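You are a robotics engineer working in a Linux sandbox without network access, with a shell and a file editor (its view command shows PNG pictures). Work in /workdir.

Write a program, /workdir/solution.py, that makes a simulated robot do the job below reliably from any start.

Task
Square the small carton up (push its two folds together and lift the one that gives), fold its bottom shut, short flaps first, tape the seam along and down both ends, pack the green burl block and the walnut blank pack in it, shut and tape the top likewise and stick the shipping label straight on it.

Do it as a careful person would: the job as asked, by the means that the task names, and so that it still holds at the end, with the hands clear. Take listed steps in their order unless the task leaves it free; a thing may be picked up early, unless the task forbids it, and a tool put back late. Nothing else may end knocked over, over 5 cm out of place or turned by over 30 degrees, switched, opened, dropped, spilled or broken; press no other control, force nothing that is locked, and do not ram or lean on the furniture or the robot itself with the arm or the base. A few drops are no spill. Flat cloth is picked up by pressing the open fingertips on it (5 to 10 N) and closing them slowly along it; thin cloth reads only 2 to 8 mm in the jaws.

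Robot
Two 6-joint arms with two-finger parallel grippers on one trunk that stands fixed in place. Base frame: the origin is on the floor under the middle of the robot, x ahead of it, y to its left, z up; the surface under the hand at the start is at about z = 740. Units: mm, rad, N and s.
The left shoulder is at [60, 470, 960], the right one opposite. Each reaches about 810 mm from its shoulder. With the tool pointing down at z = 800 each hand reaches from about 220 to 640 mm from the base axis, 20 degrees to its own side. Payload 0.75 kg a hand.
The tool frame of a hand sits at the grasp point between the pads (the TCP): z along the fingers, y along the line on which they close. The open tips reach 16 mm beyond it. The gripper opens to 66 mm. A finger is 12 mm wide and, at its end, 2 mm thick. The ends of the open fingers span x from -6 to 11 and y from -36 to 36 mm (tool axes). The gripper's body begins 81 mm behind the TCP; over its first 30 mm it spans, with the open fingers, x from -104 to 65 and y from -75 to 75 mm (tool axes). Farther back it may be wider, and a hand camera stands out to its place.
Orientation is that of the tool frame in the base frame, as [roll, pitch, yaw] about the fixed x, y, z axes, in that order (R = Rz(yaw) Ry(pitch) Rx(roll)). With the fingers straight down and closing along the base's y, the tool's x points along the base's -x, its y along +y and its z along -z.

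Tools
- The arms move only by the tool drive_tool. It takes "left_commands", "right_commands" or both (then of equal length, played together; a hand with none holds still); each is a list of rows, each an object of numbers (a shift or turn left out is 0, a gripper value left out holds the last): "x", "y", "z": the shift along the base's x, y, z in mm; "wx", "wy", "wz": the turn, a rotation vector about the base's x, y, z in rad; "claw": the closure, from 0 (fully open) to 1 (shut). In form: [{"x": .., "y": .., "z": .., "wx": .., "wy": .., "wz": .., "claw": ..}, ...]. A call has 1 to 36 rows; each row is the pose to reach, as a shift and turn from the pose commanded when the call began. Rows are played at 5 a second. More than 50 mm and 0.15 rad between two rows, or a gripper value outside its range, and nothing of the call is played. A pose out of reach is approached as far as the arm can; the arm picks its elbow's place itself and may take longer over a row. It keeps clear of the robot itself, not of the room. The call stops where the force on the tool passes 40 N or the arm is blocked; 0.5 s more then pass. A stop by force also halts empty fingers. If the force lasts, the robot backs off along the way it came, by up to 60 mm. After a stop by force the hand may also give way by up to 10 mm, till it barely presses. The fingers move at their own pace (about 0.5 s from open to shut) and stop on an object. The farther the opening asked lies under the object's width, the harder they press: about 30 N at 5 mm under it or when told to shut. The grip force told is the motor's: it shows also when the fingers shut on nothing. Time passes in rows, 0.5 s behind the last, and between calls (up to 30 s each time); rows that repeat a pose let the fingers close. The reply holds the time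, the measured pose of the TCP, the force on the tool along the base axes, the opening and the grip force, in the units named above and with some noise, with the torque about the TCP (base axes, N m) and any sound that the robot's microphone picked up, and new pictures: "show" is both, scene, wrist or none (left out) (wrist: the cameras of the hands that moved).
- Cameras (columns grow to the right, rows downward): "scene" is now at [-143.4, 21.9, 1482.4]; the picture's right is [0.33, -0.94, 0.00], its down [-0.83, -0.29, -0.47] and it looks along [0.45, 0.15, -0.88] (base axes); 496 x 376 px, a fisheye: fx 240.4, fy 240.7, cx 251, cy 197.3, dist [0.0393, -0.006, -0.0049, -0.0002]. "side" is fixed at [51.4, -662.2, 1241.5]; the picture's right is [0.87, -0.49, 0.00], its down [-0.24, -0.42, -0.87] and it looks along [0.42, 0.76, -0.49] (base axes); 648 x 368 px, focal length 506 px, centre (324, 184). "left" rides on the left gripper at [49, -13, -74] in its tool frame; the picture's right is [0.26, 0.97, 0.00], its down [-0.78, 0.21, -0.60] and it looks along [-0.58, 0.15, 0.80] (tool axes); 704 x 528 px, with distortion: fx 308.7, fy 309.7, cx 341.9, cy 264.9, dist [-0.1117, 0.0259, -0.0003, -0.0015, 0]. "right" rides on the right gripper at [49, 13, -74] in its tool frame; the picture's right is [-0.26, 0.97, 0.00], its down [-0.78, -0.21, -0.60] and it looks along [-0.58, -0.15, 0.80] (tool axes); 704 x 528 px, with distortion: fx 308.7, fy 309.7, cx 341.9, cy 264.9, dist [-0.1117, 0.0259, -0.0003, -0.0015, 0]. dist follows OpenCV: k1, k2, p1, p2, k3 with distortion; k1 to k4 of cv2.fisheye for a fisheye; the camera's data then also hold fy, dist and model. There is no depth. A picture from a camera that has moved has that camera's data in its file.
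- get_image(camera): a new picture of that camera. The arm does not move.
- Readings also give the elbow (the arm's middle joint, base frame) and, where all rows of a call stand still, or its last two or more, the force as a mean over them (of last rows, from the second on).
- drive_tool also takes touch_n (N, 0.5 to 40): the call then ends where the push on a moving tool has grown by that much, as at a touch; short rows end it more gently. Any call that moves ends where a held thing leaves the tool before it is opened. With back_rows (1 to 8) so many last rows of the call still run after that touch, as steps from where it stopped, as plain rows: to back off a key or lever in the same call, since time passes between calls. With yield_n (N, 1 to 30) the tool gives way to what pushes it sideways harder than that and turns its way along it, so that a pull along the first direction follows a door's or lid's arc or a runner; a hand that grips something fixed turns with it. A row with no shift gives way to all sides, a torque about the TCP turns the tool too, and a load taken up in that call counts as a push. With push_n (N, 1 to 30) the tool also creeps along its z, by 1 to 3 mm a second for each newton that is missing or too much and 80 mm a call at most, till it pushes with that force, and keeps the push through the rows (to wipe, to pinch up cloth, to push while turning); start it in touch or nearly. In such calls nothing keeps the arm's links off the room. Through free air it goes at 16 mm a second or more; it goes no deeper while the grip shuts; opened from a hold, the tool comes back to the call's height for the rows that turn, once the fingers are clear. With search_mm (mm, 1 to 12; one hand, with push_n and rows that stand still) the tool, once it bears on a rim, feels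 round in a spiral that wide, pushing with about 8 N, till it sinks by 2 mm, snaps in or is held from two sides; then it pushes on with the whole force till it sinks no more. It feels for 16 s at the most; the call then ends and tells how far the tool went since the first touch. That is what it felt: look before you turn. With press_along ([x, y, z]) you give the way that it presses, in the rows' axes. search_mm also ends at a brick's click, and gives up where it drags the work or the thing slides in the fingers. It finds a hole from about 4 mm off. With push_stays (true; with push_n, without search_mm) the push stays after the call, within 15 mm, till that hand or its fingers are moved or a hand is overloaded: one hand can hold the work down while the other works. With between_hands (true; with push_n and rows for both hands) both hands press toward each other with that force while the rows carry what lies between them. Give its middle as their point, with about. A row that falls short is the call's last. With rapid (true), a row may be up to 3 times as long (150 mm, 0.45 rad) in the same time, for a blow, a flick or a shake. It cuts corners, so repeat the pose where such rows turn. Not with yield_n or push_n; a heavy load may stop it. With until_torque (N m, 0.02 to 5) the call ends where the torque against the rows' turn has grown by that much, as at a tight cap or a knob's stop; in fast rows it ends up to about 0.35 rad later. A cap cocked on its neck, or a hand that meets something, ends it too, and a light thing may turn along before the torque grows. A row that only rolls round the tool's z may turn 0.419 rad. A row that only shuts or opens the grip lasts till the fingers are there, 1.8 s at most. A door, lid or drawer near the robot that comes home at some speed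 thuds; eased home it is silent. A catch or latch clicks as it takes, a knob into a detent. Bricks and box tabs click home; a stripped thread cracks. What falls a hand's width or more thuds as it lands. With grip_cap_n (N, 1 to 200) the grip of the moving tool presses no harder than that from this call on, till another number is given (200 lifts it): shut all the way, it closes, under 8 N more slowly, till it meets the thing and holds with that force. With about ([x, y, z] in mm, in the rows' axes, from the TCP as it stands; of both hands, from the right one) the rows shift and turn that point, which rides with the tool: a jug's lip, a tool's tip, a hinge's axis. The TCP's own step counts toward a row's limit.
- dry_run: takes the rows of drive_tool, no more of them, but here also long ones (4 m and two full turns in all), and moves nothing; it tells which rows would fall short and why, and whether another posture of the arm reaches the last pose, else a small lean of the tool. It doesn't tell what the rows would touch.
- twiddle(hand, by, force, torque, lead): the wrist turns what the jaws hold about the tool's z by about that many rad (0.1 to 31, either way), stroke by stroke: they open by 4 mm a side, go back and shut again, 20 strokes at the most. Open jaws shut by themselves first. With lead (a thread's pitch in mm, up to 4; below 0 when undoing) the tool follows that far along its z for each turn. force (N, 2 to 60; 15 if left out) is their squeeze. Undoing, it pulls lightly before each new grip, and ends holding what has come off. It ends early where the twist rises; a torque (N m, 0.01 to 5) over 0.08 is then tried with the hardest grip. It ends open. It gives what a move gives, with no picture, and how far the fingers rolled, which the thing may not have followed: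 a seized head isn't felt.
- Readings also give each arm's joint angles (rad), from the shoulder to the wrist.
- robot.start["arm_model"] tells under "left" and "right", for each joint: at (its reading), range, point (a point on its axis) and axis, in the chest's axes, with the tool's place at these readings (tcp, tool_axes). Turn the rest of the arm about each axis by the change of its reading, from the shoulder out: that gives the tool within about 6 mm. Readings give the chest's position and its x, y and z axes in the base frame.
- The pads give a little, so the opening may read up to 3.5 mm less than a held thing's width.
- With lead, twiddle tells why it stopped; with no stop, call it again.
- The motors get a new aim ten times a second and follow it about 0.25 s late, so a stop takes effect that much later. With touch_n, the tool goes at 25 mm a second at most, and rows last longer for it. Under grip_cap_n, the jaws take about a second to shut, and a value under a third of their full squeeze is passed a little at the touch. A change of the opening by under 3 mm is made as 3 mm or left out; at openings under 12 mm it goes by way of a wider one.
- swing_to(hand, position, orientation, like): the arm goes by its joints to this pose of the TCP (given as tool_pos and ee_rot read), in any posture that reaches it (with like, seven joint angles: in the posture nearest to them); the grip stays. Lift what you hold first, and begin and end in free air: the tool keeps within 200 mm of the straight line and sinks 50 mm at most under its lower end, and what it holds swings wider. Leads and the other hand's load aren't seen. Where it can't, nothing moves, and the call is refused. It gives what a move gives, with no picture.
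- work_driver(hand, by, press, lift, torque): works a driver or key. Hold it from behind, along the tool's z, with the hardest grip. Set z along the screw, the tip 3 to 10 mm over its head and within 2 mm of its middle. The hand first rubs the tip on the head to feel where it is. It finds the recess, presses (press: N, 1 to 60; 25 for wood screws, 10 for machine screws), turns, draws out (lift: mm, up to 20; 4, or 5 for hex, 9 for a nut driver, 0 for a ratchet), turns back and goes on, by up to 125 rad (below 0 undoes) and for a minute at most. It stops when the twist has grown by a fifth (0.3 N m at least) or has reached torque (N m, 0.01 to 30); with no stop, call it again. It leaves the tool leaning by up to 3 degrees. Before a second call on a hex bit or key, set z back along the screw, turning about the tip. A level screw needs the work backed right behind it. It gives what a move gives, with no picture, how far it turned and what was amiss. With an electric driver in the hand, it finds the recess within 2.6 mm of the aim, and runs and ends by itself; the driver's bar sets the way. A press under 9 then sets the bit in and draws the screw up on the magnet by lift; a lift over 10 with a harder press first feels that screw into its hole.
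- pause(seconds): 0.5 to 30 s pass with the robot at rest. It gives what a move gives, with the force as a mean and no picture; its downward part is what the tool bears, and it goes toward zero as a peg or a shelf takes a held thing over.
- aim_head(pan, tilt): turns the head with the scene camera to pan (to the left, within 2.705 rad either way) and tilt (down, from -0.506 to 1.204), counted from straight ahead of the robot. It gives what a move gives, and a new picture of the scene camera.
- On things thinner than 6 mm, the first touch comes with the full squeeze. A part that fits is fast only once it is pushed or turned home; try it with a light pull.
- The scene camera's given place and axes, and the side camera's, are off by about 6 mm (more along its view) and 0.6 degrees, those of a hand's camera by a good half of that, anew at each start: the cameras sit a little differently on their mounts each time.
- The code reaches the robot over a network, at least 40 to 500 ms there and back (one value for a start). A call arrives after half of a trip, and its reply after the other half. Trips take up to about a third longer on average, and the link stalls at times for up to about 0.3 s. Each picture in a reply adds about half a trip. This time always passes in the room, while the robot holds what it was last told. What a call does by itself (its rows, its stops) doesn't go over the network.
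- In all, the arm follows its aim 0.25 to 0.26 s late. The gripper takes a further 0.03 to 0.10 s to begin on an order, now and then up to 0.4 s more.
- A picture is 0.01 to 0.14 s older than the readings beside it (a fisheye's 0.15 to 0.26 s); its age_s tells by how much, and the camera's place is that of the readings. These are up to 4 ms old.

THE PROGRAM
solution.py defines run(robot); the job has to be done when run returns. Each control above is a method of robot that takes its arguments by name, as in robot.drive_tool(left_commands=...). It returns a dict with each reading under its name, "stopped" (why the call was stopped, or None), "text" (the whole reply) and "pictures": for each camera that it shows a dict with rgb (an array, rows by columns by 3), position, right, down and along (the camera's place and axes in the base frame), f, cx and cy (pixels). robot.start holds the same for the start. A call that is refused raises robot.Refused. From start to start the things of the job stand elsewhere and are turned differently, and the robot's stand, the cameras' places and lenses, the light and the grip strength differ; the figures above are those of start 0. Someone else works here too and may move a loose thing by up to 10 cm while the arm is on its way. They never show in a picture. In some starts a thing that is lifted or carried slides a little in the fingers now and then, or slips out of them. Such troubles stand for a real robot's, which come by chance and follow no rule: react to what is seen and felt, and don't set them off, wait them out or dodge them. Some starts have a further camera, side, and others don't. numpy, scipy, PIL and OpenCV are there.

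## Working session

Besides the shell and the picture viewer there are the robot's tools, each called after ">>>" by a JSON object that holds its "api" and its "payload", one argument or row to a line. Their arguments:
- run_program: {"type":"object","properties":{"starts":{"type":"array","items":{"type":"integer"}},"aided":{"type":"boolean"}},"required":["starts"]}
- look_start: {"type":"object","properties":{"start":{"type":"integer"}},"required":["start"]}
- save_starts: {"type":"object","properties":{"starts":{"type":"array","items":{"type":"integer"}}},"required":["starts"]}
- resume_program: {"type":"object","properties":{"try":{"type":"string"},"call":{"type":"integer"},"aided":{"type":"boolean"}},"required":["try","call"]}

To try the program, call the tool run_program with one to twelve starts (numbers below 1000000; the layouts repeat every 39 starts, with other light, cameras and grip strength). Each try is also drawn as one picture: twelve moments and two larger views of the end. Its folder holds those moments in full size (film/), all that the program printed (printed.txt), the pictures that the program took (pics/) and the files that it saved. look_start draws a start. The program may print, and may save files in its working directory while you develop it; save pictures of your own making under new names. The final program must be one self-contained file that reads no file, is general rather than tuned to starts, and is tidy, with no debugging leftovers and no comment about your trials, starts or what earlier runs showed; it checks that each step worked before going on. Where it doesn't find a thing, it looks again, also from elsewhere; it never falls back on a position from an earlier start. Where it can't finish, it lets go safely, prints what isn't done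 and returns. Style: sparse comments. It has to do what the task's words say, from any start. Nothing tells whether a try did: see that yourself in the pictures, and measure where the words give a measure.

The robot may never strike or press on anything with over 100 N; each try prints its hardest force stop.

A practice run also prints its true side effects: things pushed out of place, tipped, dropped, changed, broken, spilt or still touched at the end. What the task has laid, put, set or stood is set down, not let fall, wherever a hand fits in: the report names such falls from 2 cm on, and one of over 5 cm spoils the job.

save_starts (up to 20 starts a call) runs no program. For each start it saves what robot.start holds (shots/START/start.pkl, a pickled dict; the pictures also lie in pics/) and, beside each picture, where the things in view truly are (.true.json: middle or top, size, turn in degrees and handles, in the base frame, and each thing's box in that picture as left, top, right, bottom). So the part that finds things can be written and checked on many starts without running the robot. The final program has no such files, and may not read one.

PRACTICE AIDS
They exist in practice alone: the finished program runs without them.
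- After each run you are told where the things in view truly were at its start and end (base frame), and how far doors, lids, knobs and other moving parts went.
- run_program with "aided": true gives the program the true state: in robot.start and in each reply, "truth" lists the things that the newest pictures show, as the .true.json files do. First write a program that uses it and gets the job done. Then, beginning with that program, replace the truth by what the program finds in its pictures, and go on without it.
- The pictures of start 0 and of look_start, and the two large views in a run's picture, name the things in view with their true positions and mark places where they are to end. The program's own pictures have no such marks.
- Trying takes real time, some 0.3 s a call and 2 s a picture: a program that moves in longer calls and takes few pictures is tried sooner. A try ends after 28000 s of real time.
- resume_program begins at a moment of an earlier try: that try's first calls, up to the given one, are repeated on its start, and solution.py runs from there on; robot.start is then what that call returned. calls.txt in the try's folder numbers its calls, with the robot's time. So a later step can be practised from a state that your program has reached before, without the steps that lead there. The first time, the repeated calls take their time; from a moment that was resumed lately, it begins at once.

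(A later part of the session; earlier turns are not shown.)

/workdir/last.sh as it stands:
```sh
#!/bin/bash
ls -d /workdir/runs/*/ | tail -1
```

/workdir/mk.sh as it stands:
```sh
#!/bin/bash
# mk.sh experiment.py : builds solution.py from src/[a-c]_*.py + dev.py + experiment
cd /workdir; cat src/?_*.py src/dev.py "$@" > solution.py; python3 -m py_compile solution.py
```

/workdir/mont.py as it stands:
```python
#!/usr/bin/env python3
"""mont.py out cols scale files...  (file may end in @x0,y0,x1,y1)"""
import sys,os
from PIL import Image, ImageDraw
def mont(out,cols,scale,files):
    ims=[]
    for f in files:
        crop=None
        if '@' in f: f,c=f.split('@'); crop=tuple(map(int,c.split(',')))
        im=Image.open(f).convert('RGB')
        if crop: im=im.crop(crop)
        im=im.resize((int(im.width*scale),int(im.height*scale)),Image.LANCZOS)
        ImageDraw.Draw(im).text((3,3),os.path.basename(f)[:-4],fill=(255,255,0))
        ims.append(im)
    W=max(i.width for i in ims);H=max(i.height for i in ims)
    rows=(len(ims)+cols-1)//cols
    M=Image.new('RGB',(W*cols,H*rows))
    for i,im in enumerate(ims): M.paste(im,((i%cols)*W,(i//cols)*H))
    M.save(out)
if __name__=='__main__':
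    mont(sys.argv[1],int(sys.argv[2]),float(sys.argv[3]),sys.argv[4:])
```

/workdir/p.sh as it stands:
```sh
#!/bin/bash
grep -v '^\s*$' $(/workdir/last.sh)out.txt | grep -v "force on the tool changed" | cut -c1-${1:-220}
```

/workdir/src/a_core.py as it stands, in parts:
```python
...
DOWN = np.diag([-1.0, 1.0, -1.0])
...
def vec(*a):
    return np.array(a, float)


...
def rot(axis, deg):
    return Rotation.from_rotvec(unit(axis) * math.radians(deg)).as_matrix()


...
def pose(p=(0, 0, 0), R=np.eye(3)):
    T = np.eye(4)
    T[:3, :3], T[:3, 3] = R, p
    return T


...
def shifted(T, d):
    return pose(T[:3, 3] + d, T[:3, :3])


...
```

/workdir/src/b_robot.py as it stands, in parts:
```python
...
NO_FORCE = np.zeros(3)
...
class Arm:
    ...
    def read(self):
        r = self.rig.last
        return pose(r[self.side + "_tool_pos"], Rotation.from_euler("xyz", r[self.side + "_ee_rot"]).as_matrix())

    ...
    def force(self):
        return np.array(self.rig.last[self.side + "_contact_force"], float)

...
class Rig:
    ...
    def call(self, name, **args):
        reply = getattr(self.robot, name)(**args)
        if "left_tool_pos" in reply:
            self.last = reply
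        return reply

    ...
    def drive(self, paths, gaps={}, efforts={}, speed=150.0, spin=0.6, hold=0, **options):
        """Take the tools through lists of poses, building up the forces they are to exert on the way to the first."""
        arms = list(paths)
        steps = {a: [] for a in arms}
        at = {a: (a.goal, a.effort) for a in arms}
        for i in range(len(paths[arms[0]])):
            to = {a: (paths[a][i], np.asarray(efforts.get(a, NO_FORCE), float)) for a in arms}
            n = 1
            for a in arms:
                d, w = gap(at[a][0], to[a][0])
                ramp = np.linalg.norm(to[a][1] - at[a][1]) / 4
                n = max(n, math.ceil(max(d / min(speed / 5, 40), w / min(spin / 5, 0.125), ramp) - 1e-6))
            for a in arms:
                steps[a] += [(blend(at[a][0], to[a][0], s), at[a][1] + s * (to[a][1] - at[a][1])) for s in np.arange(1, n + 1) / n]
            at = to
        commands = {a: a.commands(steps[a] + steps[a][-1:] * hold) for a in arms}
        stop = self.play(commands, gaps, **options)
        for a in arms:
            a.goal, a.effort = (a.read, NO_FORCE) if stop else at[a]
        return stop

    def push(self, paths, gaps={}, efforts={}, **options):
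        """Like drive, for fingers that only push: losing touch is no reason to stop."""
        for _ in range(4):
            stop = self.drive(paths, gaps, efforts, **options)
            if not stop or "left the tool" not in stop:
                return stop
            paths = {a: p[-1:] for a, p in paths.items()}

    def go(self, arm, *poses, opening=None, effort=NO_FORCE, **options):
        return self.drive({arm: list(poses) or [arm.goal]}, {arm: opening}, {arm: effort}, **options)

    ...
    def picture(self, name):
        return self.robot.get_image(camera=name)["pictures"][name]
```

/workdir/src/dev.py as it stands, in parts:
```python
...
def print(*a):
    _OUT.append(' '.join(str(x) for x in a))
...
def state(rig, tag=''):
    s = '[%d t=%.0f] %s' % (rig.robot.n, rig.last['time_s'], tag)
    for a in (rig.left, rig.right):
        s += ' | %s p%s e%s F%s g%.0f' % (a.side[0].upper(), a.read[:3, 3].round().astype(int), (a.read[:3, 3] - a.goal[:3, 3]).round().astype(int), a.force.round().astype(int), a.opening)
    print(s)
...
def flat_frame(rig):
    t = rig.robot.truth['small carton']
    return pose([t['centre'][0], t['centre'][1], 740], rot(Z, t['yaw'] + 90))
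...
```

View /workdir/runs/024_start11/film.png

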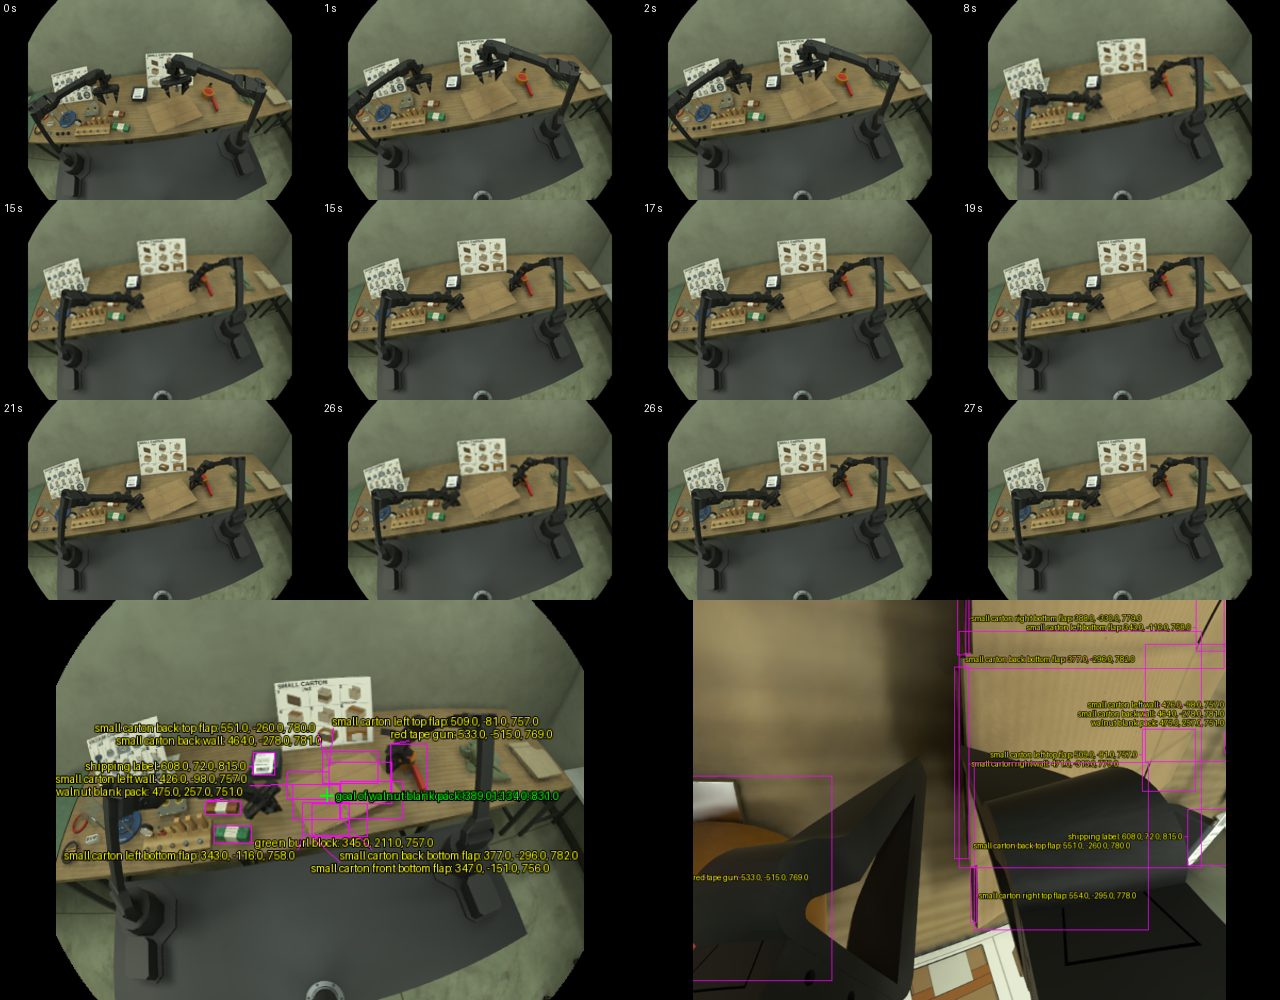

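```bash
cd /workdir
cat > ex/f8.py <<'EOF'
def info(rig):
    rig.picture('scene')
    T = rig.robot.truth
    return '%.1f/t%d' % (theta0(rig), T['small carton']['tilt'])
def theta0(rig):
    for t in rig.robot.fresh.get('truth', []):
        if t['name'] in ('small carton left wall', 'small carton right wall'): return t['now']
        if t['name'] == 'small carton back wall': return 180 - t['now']
    return -1
TRIALS = [(25, 10, 28, 50), (31, 10, 28, 50), (25, 4, 28, 50), (22, 14, 28, 50), (36, 0, 28, 50), (28, 8, 20, 50), (28, 8, 28, 0)]
def experiment(rig):
    L, R = rig.left, rig.right
    rig.call('aim_head', pan=-0.2, tilt=0.95)
    first = True
    for tl, tr, F, g in TRIALS:
        rig.picture('scene')
        C = flat_frame(rig); ey = C[:3, 1]
        RL, RR = rot(X, -tl) @ rot(Z, 90) @ DOWN, rot(X, tr) @ rot(Z, -90) @ DOWN
        def lp(y, z): return C @ pose(vec(0, y, z) - RL @ vec(6, 0, 16), RL)
        def rp(y, z): return C @ pose(vec(0, y, z) - RR @ vec(6, 0, 16), RR)
        if first:
            rig.drive({L: [lp(150, 200)], R: [rp(-300, 200)]}); first = False
        rig.drive({L: [lp(125, 50), lp(125, 14)], R: [rp(-278, 50), rp(-278, 14)]}, {L: g, R: g})
        rig.go(L, shifted(L.goal, -25 * Z), touch_n=3)
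        rig.go(R, shifted(R.goal, -25 * Z), touch_n=3)
        rig.push({L: [L.goal], R: [R.goal]}, efforts={L: -8 * Z, R: -5 * Z})
        z0 = L.read[2, 3], R.read[2, 3]
        rig.push({L: [shifted(L.read, -ey * 15)], R: [shifted(R.read, ey * 18)]}, efforts={L: -8 * Z - 12 * ey, R: -3 * Z + 10 * ey}, speed=40)
        z1 = L.read[2, 3], R.read[2, 3]; f1 = L.force @ ey, R.force @ ey
        E = {L: -ey * F - 6 * Z, R: ey * F - 1 * Z}
        rig.push({L: [L.read], R: [R.read]}, efforts=E)
        out = 'L%d R%d F%d g%d: z0 %.0f %.0f f1 %.0f %.0f | dz %.1f %.1f FL%s FR%s ' % (tl, tr, F, g, *z0, *f1, L.read[2, 3] - z0[0], R.read[2, 3] - z0[1], L.force.round().astype(int), R.force.round().astype(int)) + info(rig)
        R0 = R.goal
        E[R] = ey * F
        for h in (6, 14, 28):
            if L.read[2, 3] - z0[0] > 5 or theta0(rig) > 5.5: break
            rig.push({R: [shifted(R0, Z * h)]}, efforts=E, speed=20)
            out += ' h%.0f:%s' % (R.read[2, 3] - z0[1], info(rig))
        rig.push({L: [L.goal], R: [shifted(R0, Z * 2)]}, efforts={L: -ey * 3, R: ey * 3}, speed=40)
        rig.push({L: [shifted(L.read, ey * 20)], R: [shifted(R.read, -ey * 25)]}, speed=60)
        rig.push({L: [shifted(L.goal, Z * 40)], R: [shifted(R.goal, Z * 40)]})
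        out += ' rest ' + info(rig)
        if rig.robot.truth['small carton']['tilt'] > 0: print(out, 'STUCK'); return
        if theta0(rig) > 2.3:
            rig.go(R, rp(-200, 70), rp(-200, 35))
            rig.go(R, rp(-200, 5), touch_n=6); rig.go(R, rp(-200, 60)); out += ' flat ' + info(rig)
        print(out)
EOF
./mk.sh ex/f8.py
```

```text
(no output)
```

>>> {"api": "run_program", "payload": {
  "starts": [11],
  "aided": true
}}

```text
start 11: the program ran to its end; ended at 155 s after 92 calls; force stops 0; side effects: none; picture: runs/025_start11/film.png
truly, at the start (base frame, mm): small carton middle [423.0, -108.0, 742.0], turned -76.0 degrees; green burl block middle [345.0, 211.0, 757.0], turned -105.0 degrees; small carton inside top [379.0, -119.0, 818.0], turned -76.0 degrees; walnut blank pack middle [475.0, 257.0, 751.0], turned -102.0 degrees; shipping label middle [608.0, 72.0, 815.0], turned -100.0 degrees; maple pen blank middle [397.0, 315.0, 785.0], turned -90.0 degrees; maple pen blank middle [397.0, 360.0, 785.0], turned -90.0 degrees; blue sealing ring middle [331.0, 331.0, 767.0], turned -90.0 degrees; maple pen blank middle [397.0, 405.0, 785.0], turned -90.0 degrees; blue sealing ring middle [331.0, 387.0, 767.0], turned -90.0 degrees; small carton left bottom flap middle [332.0, -94.0, 748.0], turned to 0.0 degrees (shut 90.0, open 0.0); small carton front bottom flap middle [336.0, -129.0, 742.0], turned to 0.0 degrees (shut 90.0, open 0.0); push-in hose tail middle [397.0, 448.0, 769.0], turned -90.0 degrees; wide steel washer middle [331.0, 443.0, 767.0], turned -90.0 degrees; fittings board middle [365.0, 440.0, 755.0], turned -90.0 degrees; small carton left wall middle [414.0, -74.0, 748.0], turned to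 2.0 degrees (shut 90.0, open 0.0)
truly, at the end (base frame, mm): small carton middle [410.0, -105.0, 742.0], turned -74.0 degrees; green burl block middle [345.0, 211.0, 757.0], turned -105.0 degrees; small carton inside top [367.0, -118.0, 818.0], turned -74.0 degrees; walnut blank pack middle [478.0, 282.0, 751.0], turned -100.0 degrees; shipping label middle [608.0, 72.0, 815.0], turned -100.0 degrees; maple pen blank middle [397.0, 315.0, 785.0], turned -90.0 degrees; red tape gun middle [592.0, -702.0, 769.0], turned -38.0 degrees; maple pen blank middle [397.0, 360.0, 785.0], turned -90.0 degrees; blue sealing ring middle [331.0, 331.0, 767.0], turned -90.0 degrees; label feeder middle [634.0, 67.0, 777.0], turned -100.0 degrees; maple pen blank middle [397.0, 405.0, 785.0], turned -90.0 degrees; blue sealing ring middle [331.0, 387.0, 767.0], turned -90.0 degrees; small carton left top flap middle [481.0, -47.0, 748.0], turned to 0.0 degrees (shut 90.0, open 0.0); push-in hose tail middle [397.0, 448.0, 769.0], turned -90.0 degrees; small carton left wall middle [400.0, -71.0, 748.0], turned to 2.0 degrees (shut 90.0, open 0.0); small carton front top flap middle [495.0, -80.0, 742.0], turned to 0.0 degrees (shut 90.0, open 0.0)
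truly, parts that move: small carton left bottom flap turns from 90 (shut) to 0 (open) degrees: 0 at the start, 0 to 0 on the way, 0 at the end; small carton front bottom flap turns from 90 (shut) to 0 (open) degrees: 0 at the start, 0 to 0 on the way, 0 at the end; small carton left wall turns from 90 (shut) to 0 (open) degrees: 2 at the start, 2 to 2 on the way, 2 at the end; small carton right wall turns from 90 (shut) to 0 (open) degrees: 2 at the start, 2 to 2 on the way, 2 at the end; small carton left top flap turns from 90 (shut) to 0 (open) degrees: 0 at the start, 0 to 0 on the way, 0 at the end; small carton right top flap turns from 90 (shut) to 0 (open) degrees: -0 at the start, -0 to -0 on the way, -0 at the end; small carton back wall turns from 90 (shut) to 0 (open) degrees: 178 at the start, 178 to 178 on the way, 178 at the end; small carton right bottom flap turns from 90 (shut) to 0 (open) degrees: -0 at the start, -0 to -0 on the way, -0 at the end
```

```bash
cd /workdir && ./p.sh | head -40
```

```text
L25 R10 F28 g50: z0 754 759 f1 16 -10 | dz 2.9 0.9 FL[-8 23  0] FR[  9 -19  -2] 2.0/t0 h2:2.0/t0 h10:2.0/t0 h23:2.0/t0 rest 2.0/t0
L31 R10 F28 g50: z0 756 759 f1 3 3 | dz 17.7 0.9 FL[ 1  1 -1] FR[-8 -2  7] 2.0/t0 rest 2.0/t0
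L25 R4 F28 g50: z0 756 760 f1 3 4 | dz 20.7 2.7 FL[-1 -1 -1] FR[-10  -4  11] 2.0/t0 rest 2.0/t0
L22 R14 F28 g50: z0 756 762 f1 2 1 | dz 20.1 1.6 FL[-2  1  0] FR[-6 -2  5] 2.0/t0 rest 2.0/t0
L36 R0 F28 g50: z0 756 760 f1 2 1 | dz 20.6 18.8 FL[ 0  0 -2] FR[-4 -1  1] 2.0/t0 rest 2.0/t0
L28 R8 F20 g50: z0 756 761 f1 2 0 | dz 19.9 29.8 FL[-2  2  0] FR[-3  1  1] 2.0/t0 rest 2.0/t0
L28 R8 F28 g0: z0 754 767 f1 2 0 | dz 17.9 36.9 FL[-1  0 -1] FR[-3  0  0] 2.0/t0 rest 2.0/t0
```

```bash
cd /workdir && ls runs/025_start11/pics/*scene.png | head -14; python3 mont.py v/a.png 3 2.0 $(ls runs/025_start11/pics/*scene.png | sed -n '3,11p' | sed 's/$/@150,90,390,250/')
```

```text
runs/025_start11/pics/000_scene.png
runs/025_start11/pics/001_scene.png
runs/025_start11/pics/002_scene.png
runs/025_start11/pics/012_scene.png
runs/025_start11/pics/014_scene.png
runs/025_start11/pics/016_scene.png
runs/025_start11/pics/018_scene.png
runs/025_start11/pics/023_scene.png
runs/025_start11/pics/024_scene.png
runs/025_start11/pics/033_scene.png
runs/025_start11/pics/038_scene.png
runs/025_start11/pics/039_scene.png
runs/025_start11/pics/048_scene.png
runs/025_start11/pics/053_scene.png
```

View /workdir/v/a.png

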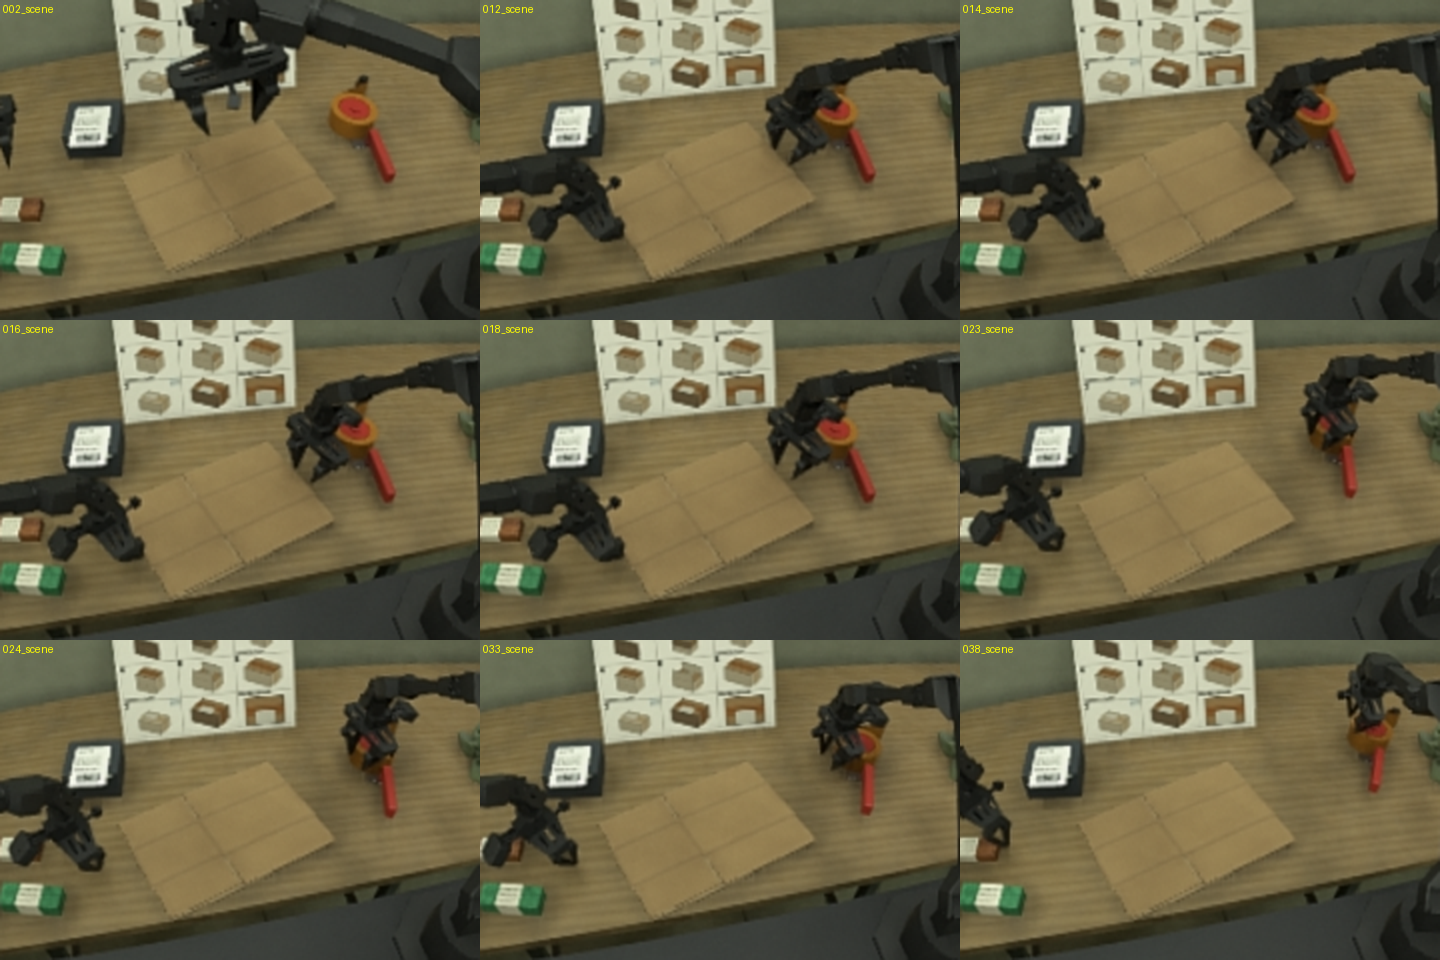

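```bash
cd /workdir && python3 - <<'EOF'
import pickle
L=pickle.load(open('runs/025_start11/log.pkl','rb'))
std=set(L[1]['reply'])|set(L[0]['reply'])
for c in L[6:22]:
    r=c['reply']
    if c['name']!='drive_tool': continue
    print(c['n'],{k:[round(v[-1][a],1) for a in 'xyz'] for k,v in c['args'].items() if 'commands' in k}, r['left_tool_pos'],r['right_tool_pos'],{k:r[k] for k in r if k not in std}, r['stopped'])
print(L[17]['reply']['text'])
EOF
```

```text
7 {'left_commands': [-5.4, 4.5, -8.2], 'right_commands': [-0.3, 0.5, -2.7]} [388.9, 25.5, 754.5] [495.3, -385.1, 759.3] {"left joints allow a turn about the tool's z of": [5.411, -0.524], "right joints allow a turn about the tool's z of": [1.745, -4.363]} None
8 {'left_commands': [-4.8, -28.5, 11.6], 'right_commands': [-8.9, 40.0, 6.9]} [384.3, 12.8, 754.7] [493.0, -371.4, 759.7] {"left joints allow a turn about the tool's z of": [5.585, -0.349], "right joints allow a turn about the tool's z of": [1.571, -4.363]} None
9 {'left_commands': [-15.7, -24.4, 24.9], 'right_commands': [-11.6, 37.3, 2.2]} [379.8, 11.8, 757.4] [493.1, -369.4, 760.2] {"left joints allow a turn about the tool's z of": [5.585, -0.349], "right joints allow a turn about the tool's z of": [1.571, -4.363]} None
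11 {'right_commands': [-0.6, 0.3, 7.2]} [379.1, 12.6, 757.1] [491.2, -369.7, 761.2] {"right joints allow a turn about the tool's z of": [1.571, -4.363]} None
13 {'right_commands': [0.3, 0.4, 8.4]} [379.1, 12.6, 757.1] [490.8, -369.7, 768.8] {"right joints allow a turn about the tool's z of": [1.571, -4.363]} None
15 {'right_commands': [1.6, 1.0, 15.4]} [379.1, 12.6, 757.1] [489.8, -369.5, 782.0] {"right joints allow a turn about the tool's z of": [1.571, -4.363]} None
17 {'left_commands': [18.8, 32.1, -15.4], 'right_commands': [17.6, -58.4, -32.6]} [391.6, 26.5, 755.0] [509.3, -422.7, 759.9] {"left joints allow a turn about the tool's z of": [5.585, -0.349], "right joints allow a turn about the tool's z of": [1.571, -4.363]} None
18 {'left_commands': [6.1, 43.5, -3.1], 'right_commands': [28.9, -87.5, 1.4]} [395.6, 58.8, 755.0] [541.5, -501.7, 763.5] {"left joints allow a turn about the tool's z of": [5.585, -0.349], "right joints allow a turn about the tool's z of": [1.571, -4.363]} None
19 {'left_commands': [1.2, -1.3, 42.2], 'right_commands': [1.5, -0.1, 46.3]} [403.6, 88.4, 771.5] [538.6, -509.0, 795.5] {"left joints allow a turn about the tool's z of": [5.585, -0.349], "right joints allow a turn about the tool's z of": [1.571, -4.363]} None
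22 {'left_commands': [-17.1, -18.5, -37.3], 'right_commands': [-32.5, 72.1, -40.7]} [389.5, 65.7, 755.2] [514.1, -441.5, 771.5] {"left joints allow a turn about the tool's z of": [5.236, -0.698], "right joints allow a turn about the tool's z of": [1.745, -4.363]} None
time_s: 29.9
left_tool_pos: [395.6, 58.8, 755.0]
left_ee_rot: [-3.124, -0.211, -1.292]
left_contact_force: [0.1, -8.5, 7.1]
left_moment: [-0.14, -0.2, -0.13]
left_finger_gap: 49.6
left_grasp_force: 0.0
left_joint angles: [0.859, 0.777, 0.0, 1.447, 0.108, 0.723, 2.637]
left_elbow: [225.1, 279.0, 1131.9]
right_tool_pos: [541.5, -501.7, 763.5]
right_ee_rot: [3.049, -0.061, 1.59]
right_contact_force: [-2.4, 2.2, 2.5]
right_moment: [-0.08, -0.04, 0.04]
right_finger_gap: 50.0
right_grasp_force: 0.1
right_joint angles: [-0.096, 0.684, 0.0, 1.585, 0.101, 0.791, 1.391]
right_elbow: [295.0, -492.1, 1155.2]
left joints allow a turn about the tool's z of: [5.585, -0.349]
right joints allow a turn about the tool's z of: [1.571, -4.363]
chest position: [0.0, -0.2, 960.0]
chest axes: [[1.0, 0.0, 0.0002], [0.0, 1.0, 0.0001], [-0.0002, -0.0001, 1.0]]
head pan, tilt: [-0.201, 0.948]
```

```bash
cd /workdir && python3 - <<'EOF'
import pickle
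L=pickle.load(open('runs/025_start11/log.pkl','rb'))
for c in L[5:20]:
    r=c['reply']
    print(c['n'],c['name'],r.get('time_s'),r.get('left_contact_force'),r.get('right_contact_force'),r.get('right_joint angles'), [l for l in r['text'].split('\n') if ':' not in l or 'command' in l])
    if c['n'] in (9,17): print([[round(w[a],3) for a in w] for w in c['args']['right_commands']])
EOF
```

```text
6 drive_tool 13.4 [-0.1, 1.8, 1.3] [0.9, -0.8, 3.3] [0.12, 0.637, 0.0, 1.707, 0.225, 0.803, 1.293] ["stopped in row 1 (right hand): the force on the tool changed by as much as was asked; the commanded pose now lies on the row's line, as far along as the tool got"]
7 drive_tool 14.8 [-0.2, 0.3, 1.8] [0.5, -0.3, 5.6] [0.124, 0.632, 0.0, 1.717, 0.216, 0.787, 1.3] []
8 drive_tool 16.3 [-7.5, 14.2, 5.9] [5.1, -8.6, 1.2] [0.164, 0.623, 0.0, 1.731, 0.199, 0.759, 1.363] []
9 drive_tool 18.2 [-8.4, 22.7, 0.0] [8.9, -19.2, -1.8] [0.173, 0.616, 0.0, 1.742, 0.187, 0.74, 1.401] []
[[-2.062, 7.536, 0.442, 0.002, -0.001, 0.01], [-4.257, 15.037, 0.879, 0.004, -0.002, 0.02], [-6.583, 22.501, 1.31, 0.006, -0.004, 0.03], [-9.041, 29.926, 1.736, 0.008, -0.005, 0.04], [-11.629, 37.31, 2.157, 0.009, -0.006, 0.05]]
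10 get_image None None None None ['taken']
11 drive_tool 20.6 [-1.0, 1.0, 1.4] [1.5, 0.6, -1.7] [0.171, 0.614, 0.0, 1.738, 0.185, 0.757, 1.401] []
12 get_image None None None None ['taken']
13 drive_tool 22.5 [-0.6, 0.3, 0.7] [1.1, 0.2, -2.1] [0.171, 0.597, 0.0, 1.738, 0.183, 0.777, 1.405] []
14 get_image None None None None ['taken']
15 drive_tool 24.7 [0.2, 0.9, 0.4] [0.7, 0.1, -1.6] [0.171, 0.567, 0.0, 1.738, 0.178, 0.812, 1.412] []
16 get_image None None None None ['taken']
17 drive_tool 27.6 [-1.5, -4.1, 5.4] [-3.0, 0.2, 1.7] [0.059, 0.634, 0.0, 1.707, 0.154, 0.757, 1.405] []
[[2.094, -8.671, -9.819, -0.007, 0.004, -0.014], [4.805, -16.886, -13.787, -0.011, 0.002, -0.026], [7.461, -25.086, -17.677, -0.015, 0.0, -0.039], [10.063, -33.276, -21.489, -0.018, -0.002, -0.052], [12.618, -41.462, -25.228, -0.021, -0.004, -0.067], [15.143, -49.928, -28.937, -0.026, -0.006, -0.08], [17.617, -58.39, -32.572, -0.03, -0.009, -0.094]]
18 drive_tool 29.9 [0.1, -8.5, 7.1] [-2.4, 2.2, 2.5] [-0.096, 0.684, 0.0, 1.585, 0.101, 0.791, 1.391] []
19 drive_tool 31.2 [0.4, 0.3, -0.9] [-0.2, 0.3, -0.6] [-0.11, 0.62, 0.0, 1.576, 0.089, 0.878, 1.414] []
20 get_image None None None None ['taken']
```

```bash
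cd /workdir
python3 - <<'EOF'
s=open('src/b_robot.py').read()
s=s.replace('''        """Take the tools through lists of poses, building up the forces they are to exert on the way to the first."""''','''        """Take the tools through lists of poses while they exert forces (one for all poses, or one for each)."""''')
s=s.replace("to = {a: (paths[a][i], np.asarray(efforts.get(a, NO_FORCE), float)) for a in arms}","to = {a: (paths[a][i], np.broadcast_to(efforts.get(a, NO_FORCE), (len(paths[a]), 3))[i]) for a in arms}")
s=s.replace("            paths = {a: p[-1:] for a, p in paths.items()}\n","            paths = {a: p[-1:] for a, p in paths.items()}\n            efforts = {a: np.reshape(f, (-1, 3))[-1] for a, f in efforts.items()}\n")
open('src/b_robot.py','w').write(s)
s=open('ex/f8.py').read()
a=s.index("        E = {L: -ey * F - 6"); b=s.index("        rig.push({L: [L.goal], R: [shifted(R0, Z * 2)]}")
s=s[:a]+'''        L0, R0 = L.read, R.read
        hs = [0, 0, 5, 10, 16, 22, 26]
        Fs = [F] * 6 + [11]
        rig.push({L: [L0] * 7, R: [shifted(R0, Z * h) for h in hs]}, efforts={L: [-ey * f - 8 * Z for f in Fs], R: [ey * f for f in Fs]}, speed=12)
        out = 'L%d R%d F%d g%d: z0 %.0f %.0f f1 %.0f %.0f | dz %.1f %.1f FL%s FR%s ' % (tl, tr, F, g, *z0, *f1, L.read[2, 3] - z0[0], R.read[2, 3] - z0[1], L.force.round().astype(int), R.force.round().astype(int)) + info(rig)
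'''+s[b:]
s=s.replace("        if theta0(rig) > 2.3:","        if abs(L.read[:3, 3] - L.goal[:3, 3]).max() > 12 or abs(R.read[:3, 3] - R.goal[:3, 3]).max() > 12: print(out); state(rig, 'LOST'); return\n        if theta0(rig) > 2.3:")
open('ex/f8.py','w').write(s)
EOF
./mk.sh ex/f8.py
```

```text
(no output)
```

>>> {"api": "run_program", "payload": {
  "starts": [11],
  "aided": true
}}

```text
start 11: the program ran to its end; ended at 66 s after 39 calls; force stops 0; side effects: none; picture: runs/026_start11/film.png
truly, at the start (base frame, mm): small carton middle [423.0, -108.0, 742.0], turned -76.0 degrees; green burl block middle [345.0, 211.0, 757.0], turned -105.0 degrees; small carton inside top [379.0, -119.0, 818.0], turned -76.0 degrees; walnut blank pack middle [475.0, 257.0, 751.0], turned -102.0 degrees; shipping label middle [608.0, 72.0, 815.0], turned -100.0 degrees; maple pen blank middle [397.0, 315.0, 785.0], turned -90.0 degrees; maple pen blank middle [397.0, 360.0, 785.0], turned -90.0 degrees; blue sealing ring middle [331.0, 331.0, 767.0], turned -90.0 degrees; maple pen blank middle [397.0, 405.0, 785.0], turned -90.0 degrees; blue sealing ring middle [331.0, 387.0, 767.0], turned -90.0 degrees; small carton left bottom flap middle [332.0, -94.0, 748.0], turned to 0.0 degrees (shut 90.0, open 0.0); small carton front bottom flap middle [336.0, -129.0, 742.0], turned to 0.0 degrees (shut 90.0, open 0.0); push-in hose tail middle [397.0, 448.0, 769.0], turned -90.0 degrees; wide steel washer middle [331.0, 443.0, 767.0], turned -90.0 degrees; fittings board middle [365.0, 440.0, 755.0], turned -90.0 degrees; small carton left wall middle [414.0, -74.0, 748.0], turned to 2.0 degrees (shut 90.0, open 0.0)
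truly, at the end (base frame, mm): small carton middle [383.0, -75.0, 742.0], turned -58.0 degrees; green burl block middle [345.0, 211.0, 757.0], turned -105.0 degrees; small carton inside top [346.0, -98.0, 818.0], turned -58.0 degrees; walnut blank pack middle [475.0, 257.0, 751.0], turned -102.0 degrees; shipping label middle [608.0, 72.0, 815.0], turned -100.0 degrees; small carton left wall middle [365.0, -45.0, 748.0], turned to 2.0 degrees (shut 90.0, open 0.0); small carton right wall middle [482.0, -231.0, 744.0], turned to 2.0 degrees (shut 90.0, open 0.0); small carton left top flap middle [437.0, 0.0, 748.0], turned to -0.0 degrees (shut 90.0, open 0.0); small carton right top flap middle [554.0, -186.0, 744.0], turned to 0.1 degrees (shut 90.0, open 0.0); small carton back wall middle [463.0, -201.0, 751.0], turned to 178.0 degrees (shut 90.0, open 0.0); small carton left bottom flap middle [293.0, -90.0, 748.0], turned to 0.0 degrees (shut 90.0, open 0.0); small carton right bottom flap middle [410.0, -276.0, 744.0], turned to 0.1 degrees (shut 90.0, open 0.0); small carton front top flap middle [459.0, -27.0, 742.0], turned to 0.3 degrees (shut 90.0, open 0.0); small carton back top flap middle [538.0, -154.0, 751.0], turned to 0.0 degrees (shut 90.0, open 0.0); small carton front bottom flap middle [308.0, -122.0, 742.0], turned to 0.2 degrees (shut 90.0, open 0.0); small carton back bottom flap middle [388.0, -249.0, 751.0], turned to 0.0 degrees (shut 90.0, open 0.0)
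truly, parts that move: small carton left bottom flap turns from 90 (shut) to 0 (open) degrees: 0 at the start, 0 to 0 on the way, 0 at the end; small carton front bottom flap turns from 90 (shut) to 0 (open) degrees: 0 at the start, 0 to 0.2 on the way, 0.2 at the end; small carton left wall turns from 90 (shut) to 0 (open) degrees: 2 at the start, 2 to 2 on the way, 2 at the end; small carton right wall turns from 90 (shut) to 0 (open) degrees: 2 at the start, 2 to 2 on the way, 2 at the end; small carton left top flap turns from 90 (shut) to 0 (open) degrees: 0 at the start, 0 to 0 on the way, -0 at the end; small carton right top flap turns from 90 (shut) to 0 (open) degrees: -0 at the start, -0 to 0.2 on the way, 0.1 at the end; small carton back wall turns from 90 (shut) to 0 (open) degrees: 178 at the start, 178 to 178 on the way, 178 at the end; small carton right bottom flap turns from 90 (shut) to 0 (open) degrees: -0 at the start, -0 to 0.1 on the way, 0.1 at the end
```

```bash
cd /workdir && ./p.sh | head -40
```

```text
  [9] STOPPED stopped in row 10 (right hand): the arm was blocked (hand on something outside); the commanded 
L25 R10 F28 g50: z0 754 759 f1 16 -10 | dz 1.4 7.1 FL[-1  2  1] FR[0 0 0] 2.0/t0 rest 2.0/t0
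L31 R10 F28 g50: z0 753 760 f1 21 -13 | dz 11.0 28.3 FL[ 0 -1  0] FR[ 0  0 -1] 2.0/t0 rest 2.0/t0
  [33] STOPPED stopped in row 10 (right hand): the arm was blocked (hand on something outside); the commanded 
L25 R4 F28 g50: z0 755 759 f1 16 -12 | dz 0.3 6.5 FL[0 0 0] FR[1 1 0] 2.0/t0 rest 2.0/t0
 (most recent call last):
  File "solution.py", line 387, in run
    experiment(rig)
    ~~~~~~~~~~^^^^^
  File "solution.py", line 444, in experiment
    rig.drive({L: [lp(125, 50), lp(125, 14)], R: [rp(-278, 50), rp(-278, 14)]}, {L: g, R: g})
    ~~~~~~~~~^^^^^^^^^^^^^^^^^^^^^^^^^^^^^^^^^^^^^^^^^^^^^^^^^^^^^^^^^^^^^^^^^^^^^^^^^^^^^^^^
  File "solution.py", line 301, in drive
    commands = {a: a.commands(steps[a] + steps[a][-1:] * hold) for a in arms}
                   ~~~~~~~~~~^^^^^^^^^^^^^^^^^^^^^^^^^^^^^^^^^
  File "solution.py", line 242, in commands
    raise Failed(f"the {self.side} hand can't reach {T[:3, 3].round()}")
<run_path>.Failed: the left hand can't reach [322.  48. 800.]
```

```bash
cd /workdir && ls -la . src ex && wc -l src/*.py
```

```text
.:
total 204
drwxr-xr-x 10 agent agent  4096 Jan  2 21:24 .
drwxr-xr-x 22 root  root   4096 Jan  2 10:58 ..
drwxr-xr-x  2 agent agent  4096 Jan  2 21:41 __pycache__
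-rw-r--r--  1 agent agent  1475 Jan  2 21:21 an1.py
-rw-r--r--  1 agent agent  2194 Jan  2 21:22 an2.py
-rw-r--r--  1 agent agent   540 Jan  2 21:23 an3.py
-rw-r--r--  1 agent agent 72268 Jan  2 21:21 cal_free.pkl
-rw-r--r--  1 agent agent 33960 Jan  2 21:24 cal_load.pkl
drwxr-xr-x  2 agent agent  4096 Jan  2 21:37 ex
-rwxr-xr-x  1 agent agent    45 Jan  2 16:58 last.sh
-rwxr-xr-x  1 agent agent   190 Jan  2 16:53 mk.sh
-rw-r--r--  1 agent agent   865 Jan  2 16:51 mont.py
-rwxr-xr-x  1 agent agent   113 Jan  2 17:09 p.sh
drwxr-xr-x  2 agent agent  4096 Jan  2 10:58 pics
drwxr-xr-x 26 agent agent  4096 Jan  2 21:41 runs
drwxr-xr-x 41 agent agent  4096 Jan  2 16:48 shots
-rw-r--r--  1 agent agent 19265 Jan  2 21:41 solution.py
drwxr-xr-x  2 agent agent  4096 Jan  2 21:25 src
drwxr-xr-x  3 agent agent  4096 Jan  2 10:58 start0
-rw-r--r--  1 agent agent   683 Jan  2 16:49 tab.py
drwxr-xr-x  2 agent agent  4096 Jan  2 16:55 v

ex:
total 80
drwxr-xr-x  2 agent agent 4096 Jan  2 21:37 .
drwxr-xr-x 10 agent agent 4096 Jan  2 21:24 ..
-rw-r--r--  1 agent agent 1766 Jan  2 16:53 e1.py
-rw-r--r--  1 agent agent 1166 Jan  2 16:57 e2.py
-rw-r--r--  1 agent agent 1280 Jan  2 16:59 e3.py
-rw-r--r--  1 agent agent 1342 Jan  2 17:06 e4.py
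-rw-r--r--  1 agent agent 1886 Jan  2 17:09 e5.py
-rw-r--r--  1 agent agent 1484 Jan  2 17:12 e6.py
-rw-r--r--  1 agent agent 1821 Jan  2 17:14 e7.py
-rw-r--r--  1 agent agent 1185 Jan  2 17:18 e8.py
-rw-r--r--  1 agent agent 1801 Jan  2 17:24 e9.py
-rw-r--r--  1 agent agent 1431 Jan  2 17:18 erect0.py
-rw-r--r--  1 agent agent 2082 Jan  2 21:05 f1.py
-rw-r--r--  1 agent agent 1430 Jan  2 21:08 f2.py
-rw-r--r--  1 agent agent 1410 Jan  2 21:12 f3.py
-rw-r--r--  1 agent agent 2848 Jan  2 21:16 f4.py
-rw-r--r--  1 agent agent 1426 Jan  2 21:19 f5.py
-rw-r--r--  1 agent agent 1332 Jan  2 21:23 f6.py
-rw-r--r--  1 agent agent 2912 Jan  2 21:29 f7.py
-rw-r--r--  1 agent agent 2807 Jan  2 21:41 f8.py

src:
total 32
drwxr-xr-x  2 agent agent 4096 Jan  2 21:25 .
drwxr-xr-x 10 agent agent 4096 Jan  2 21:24 ..
-rw-r--r--  1 agent agent 5409 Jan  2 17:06 a_core.py
-rw-r--r--  1 agent agent 6770 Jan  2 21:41 b_robot.py
-rw-r--r--  1 agent agent 4279 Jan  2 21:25 dev.py
  178 src/a_core.py
  155 src/b_robot.py
   88 src/dev.py
  421 total
```

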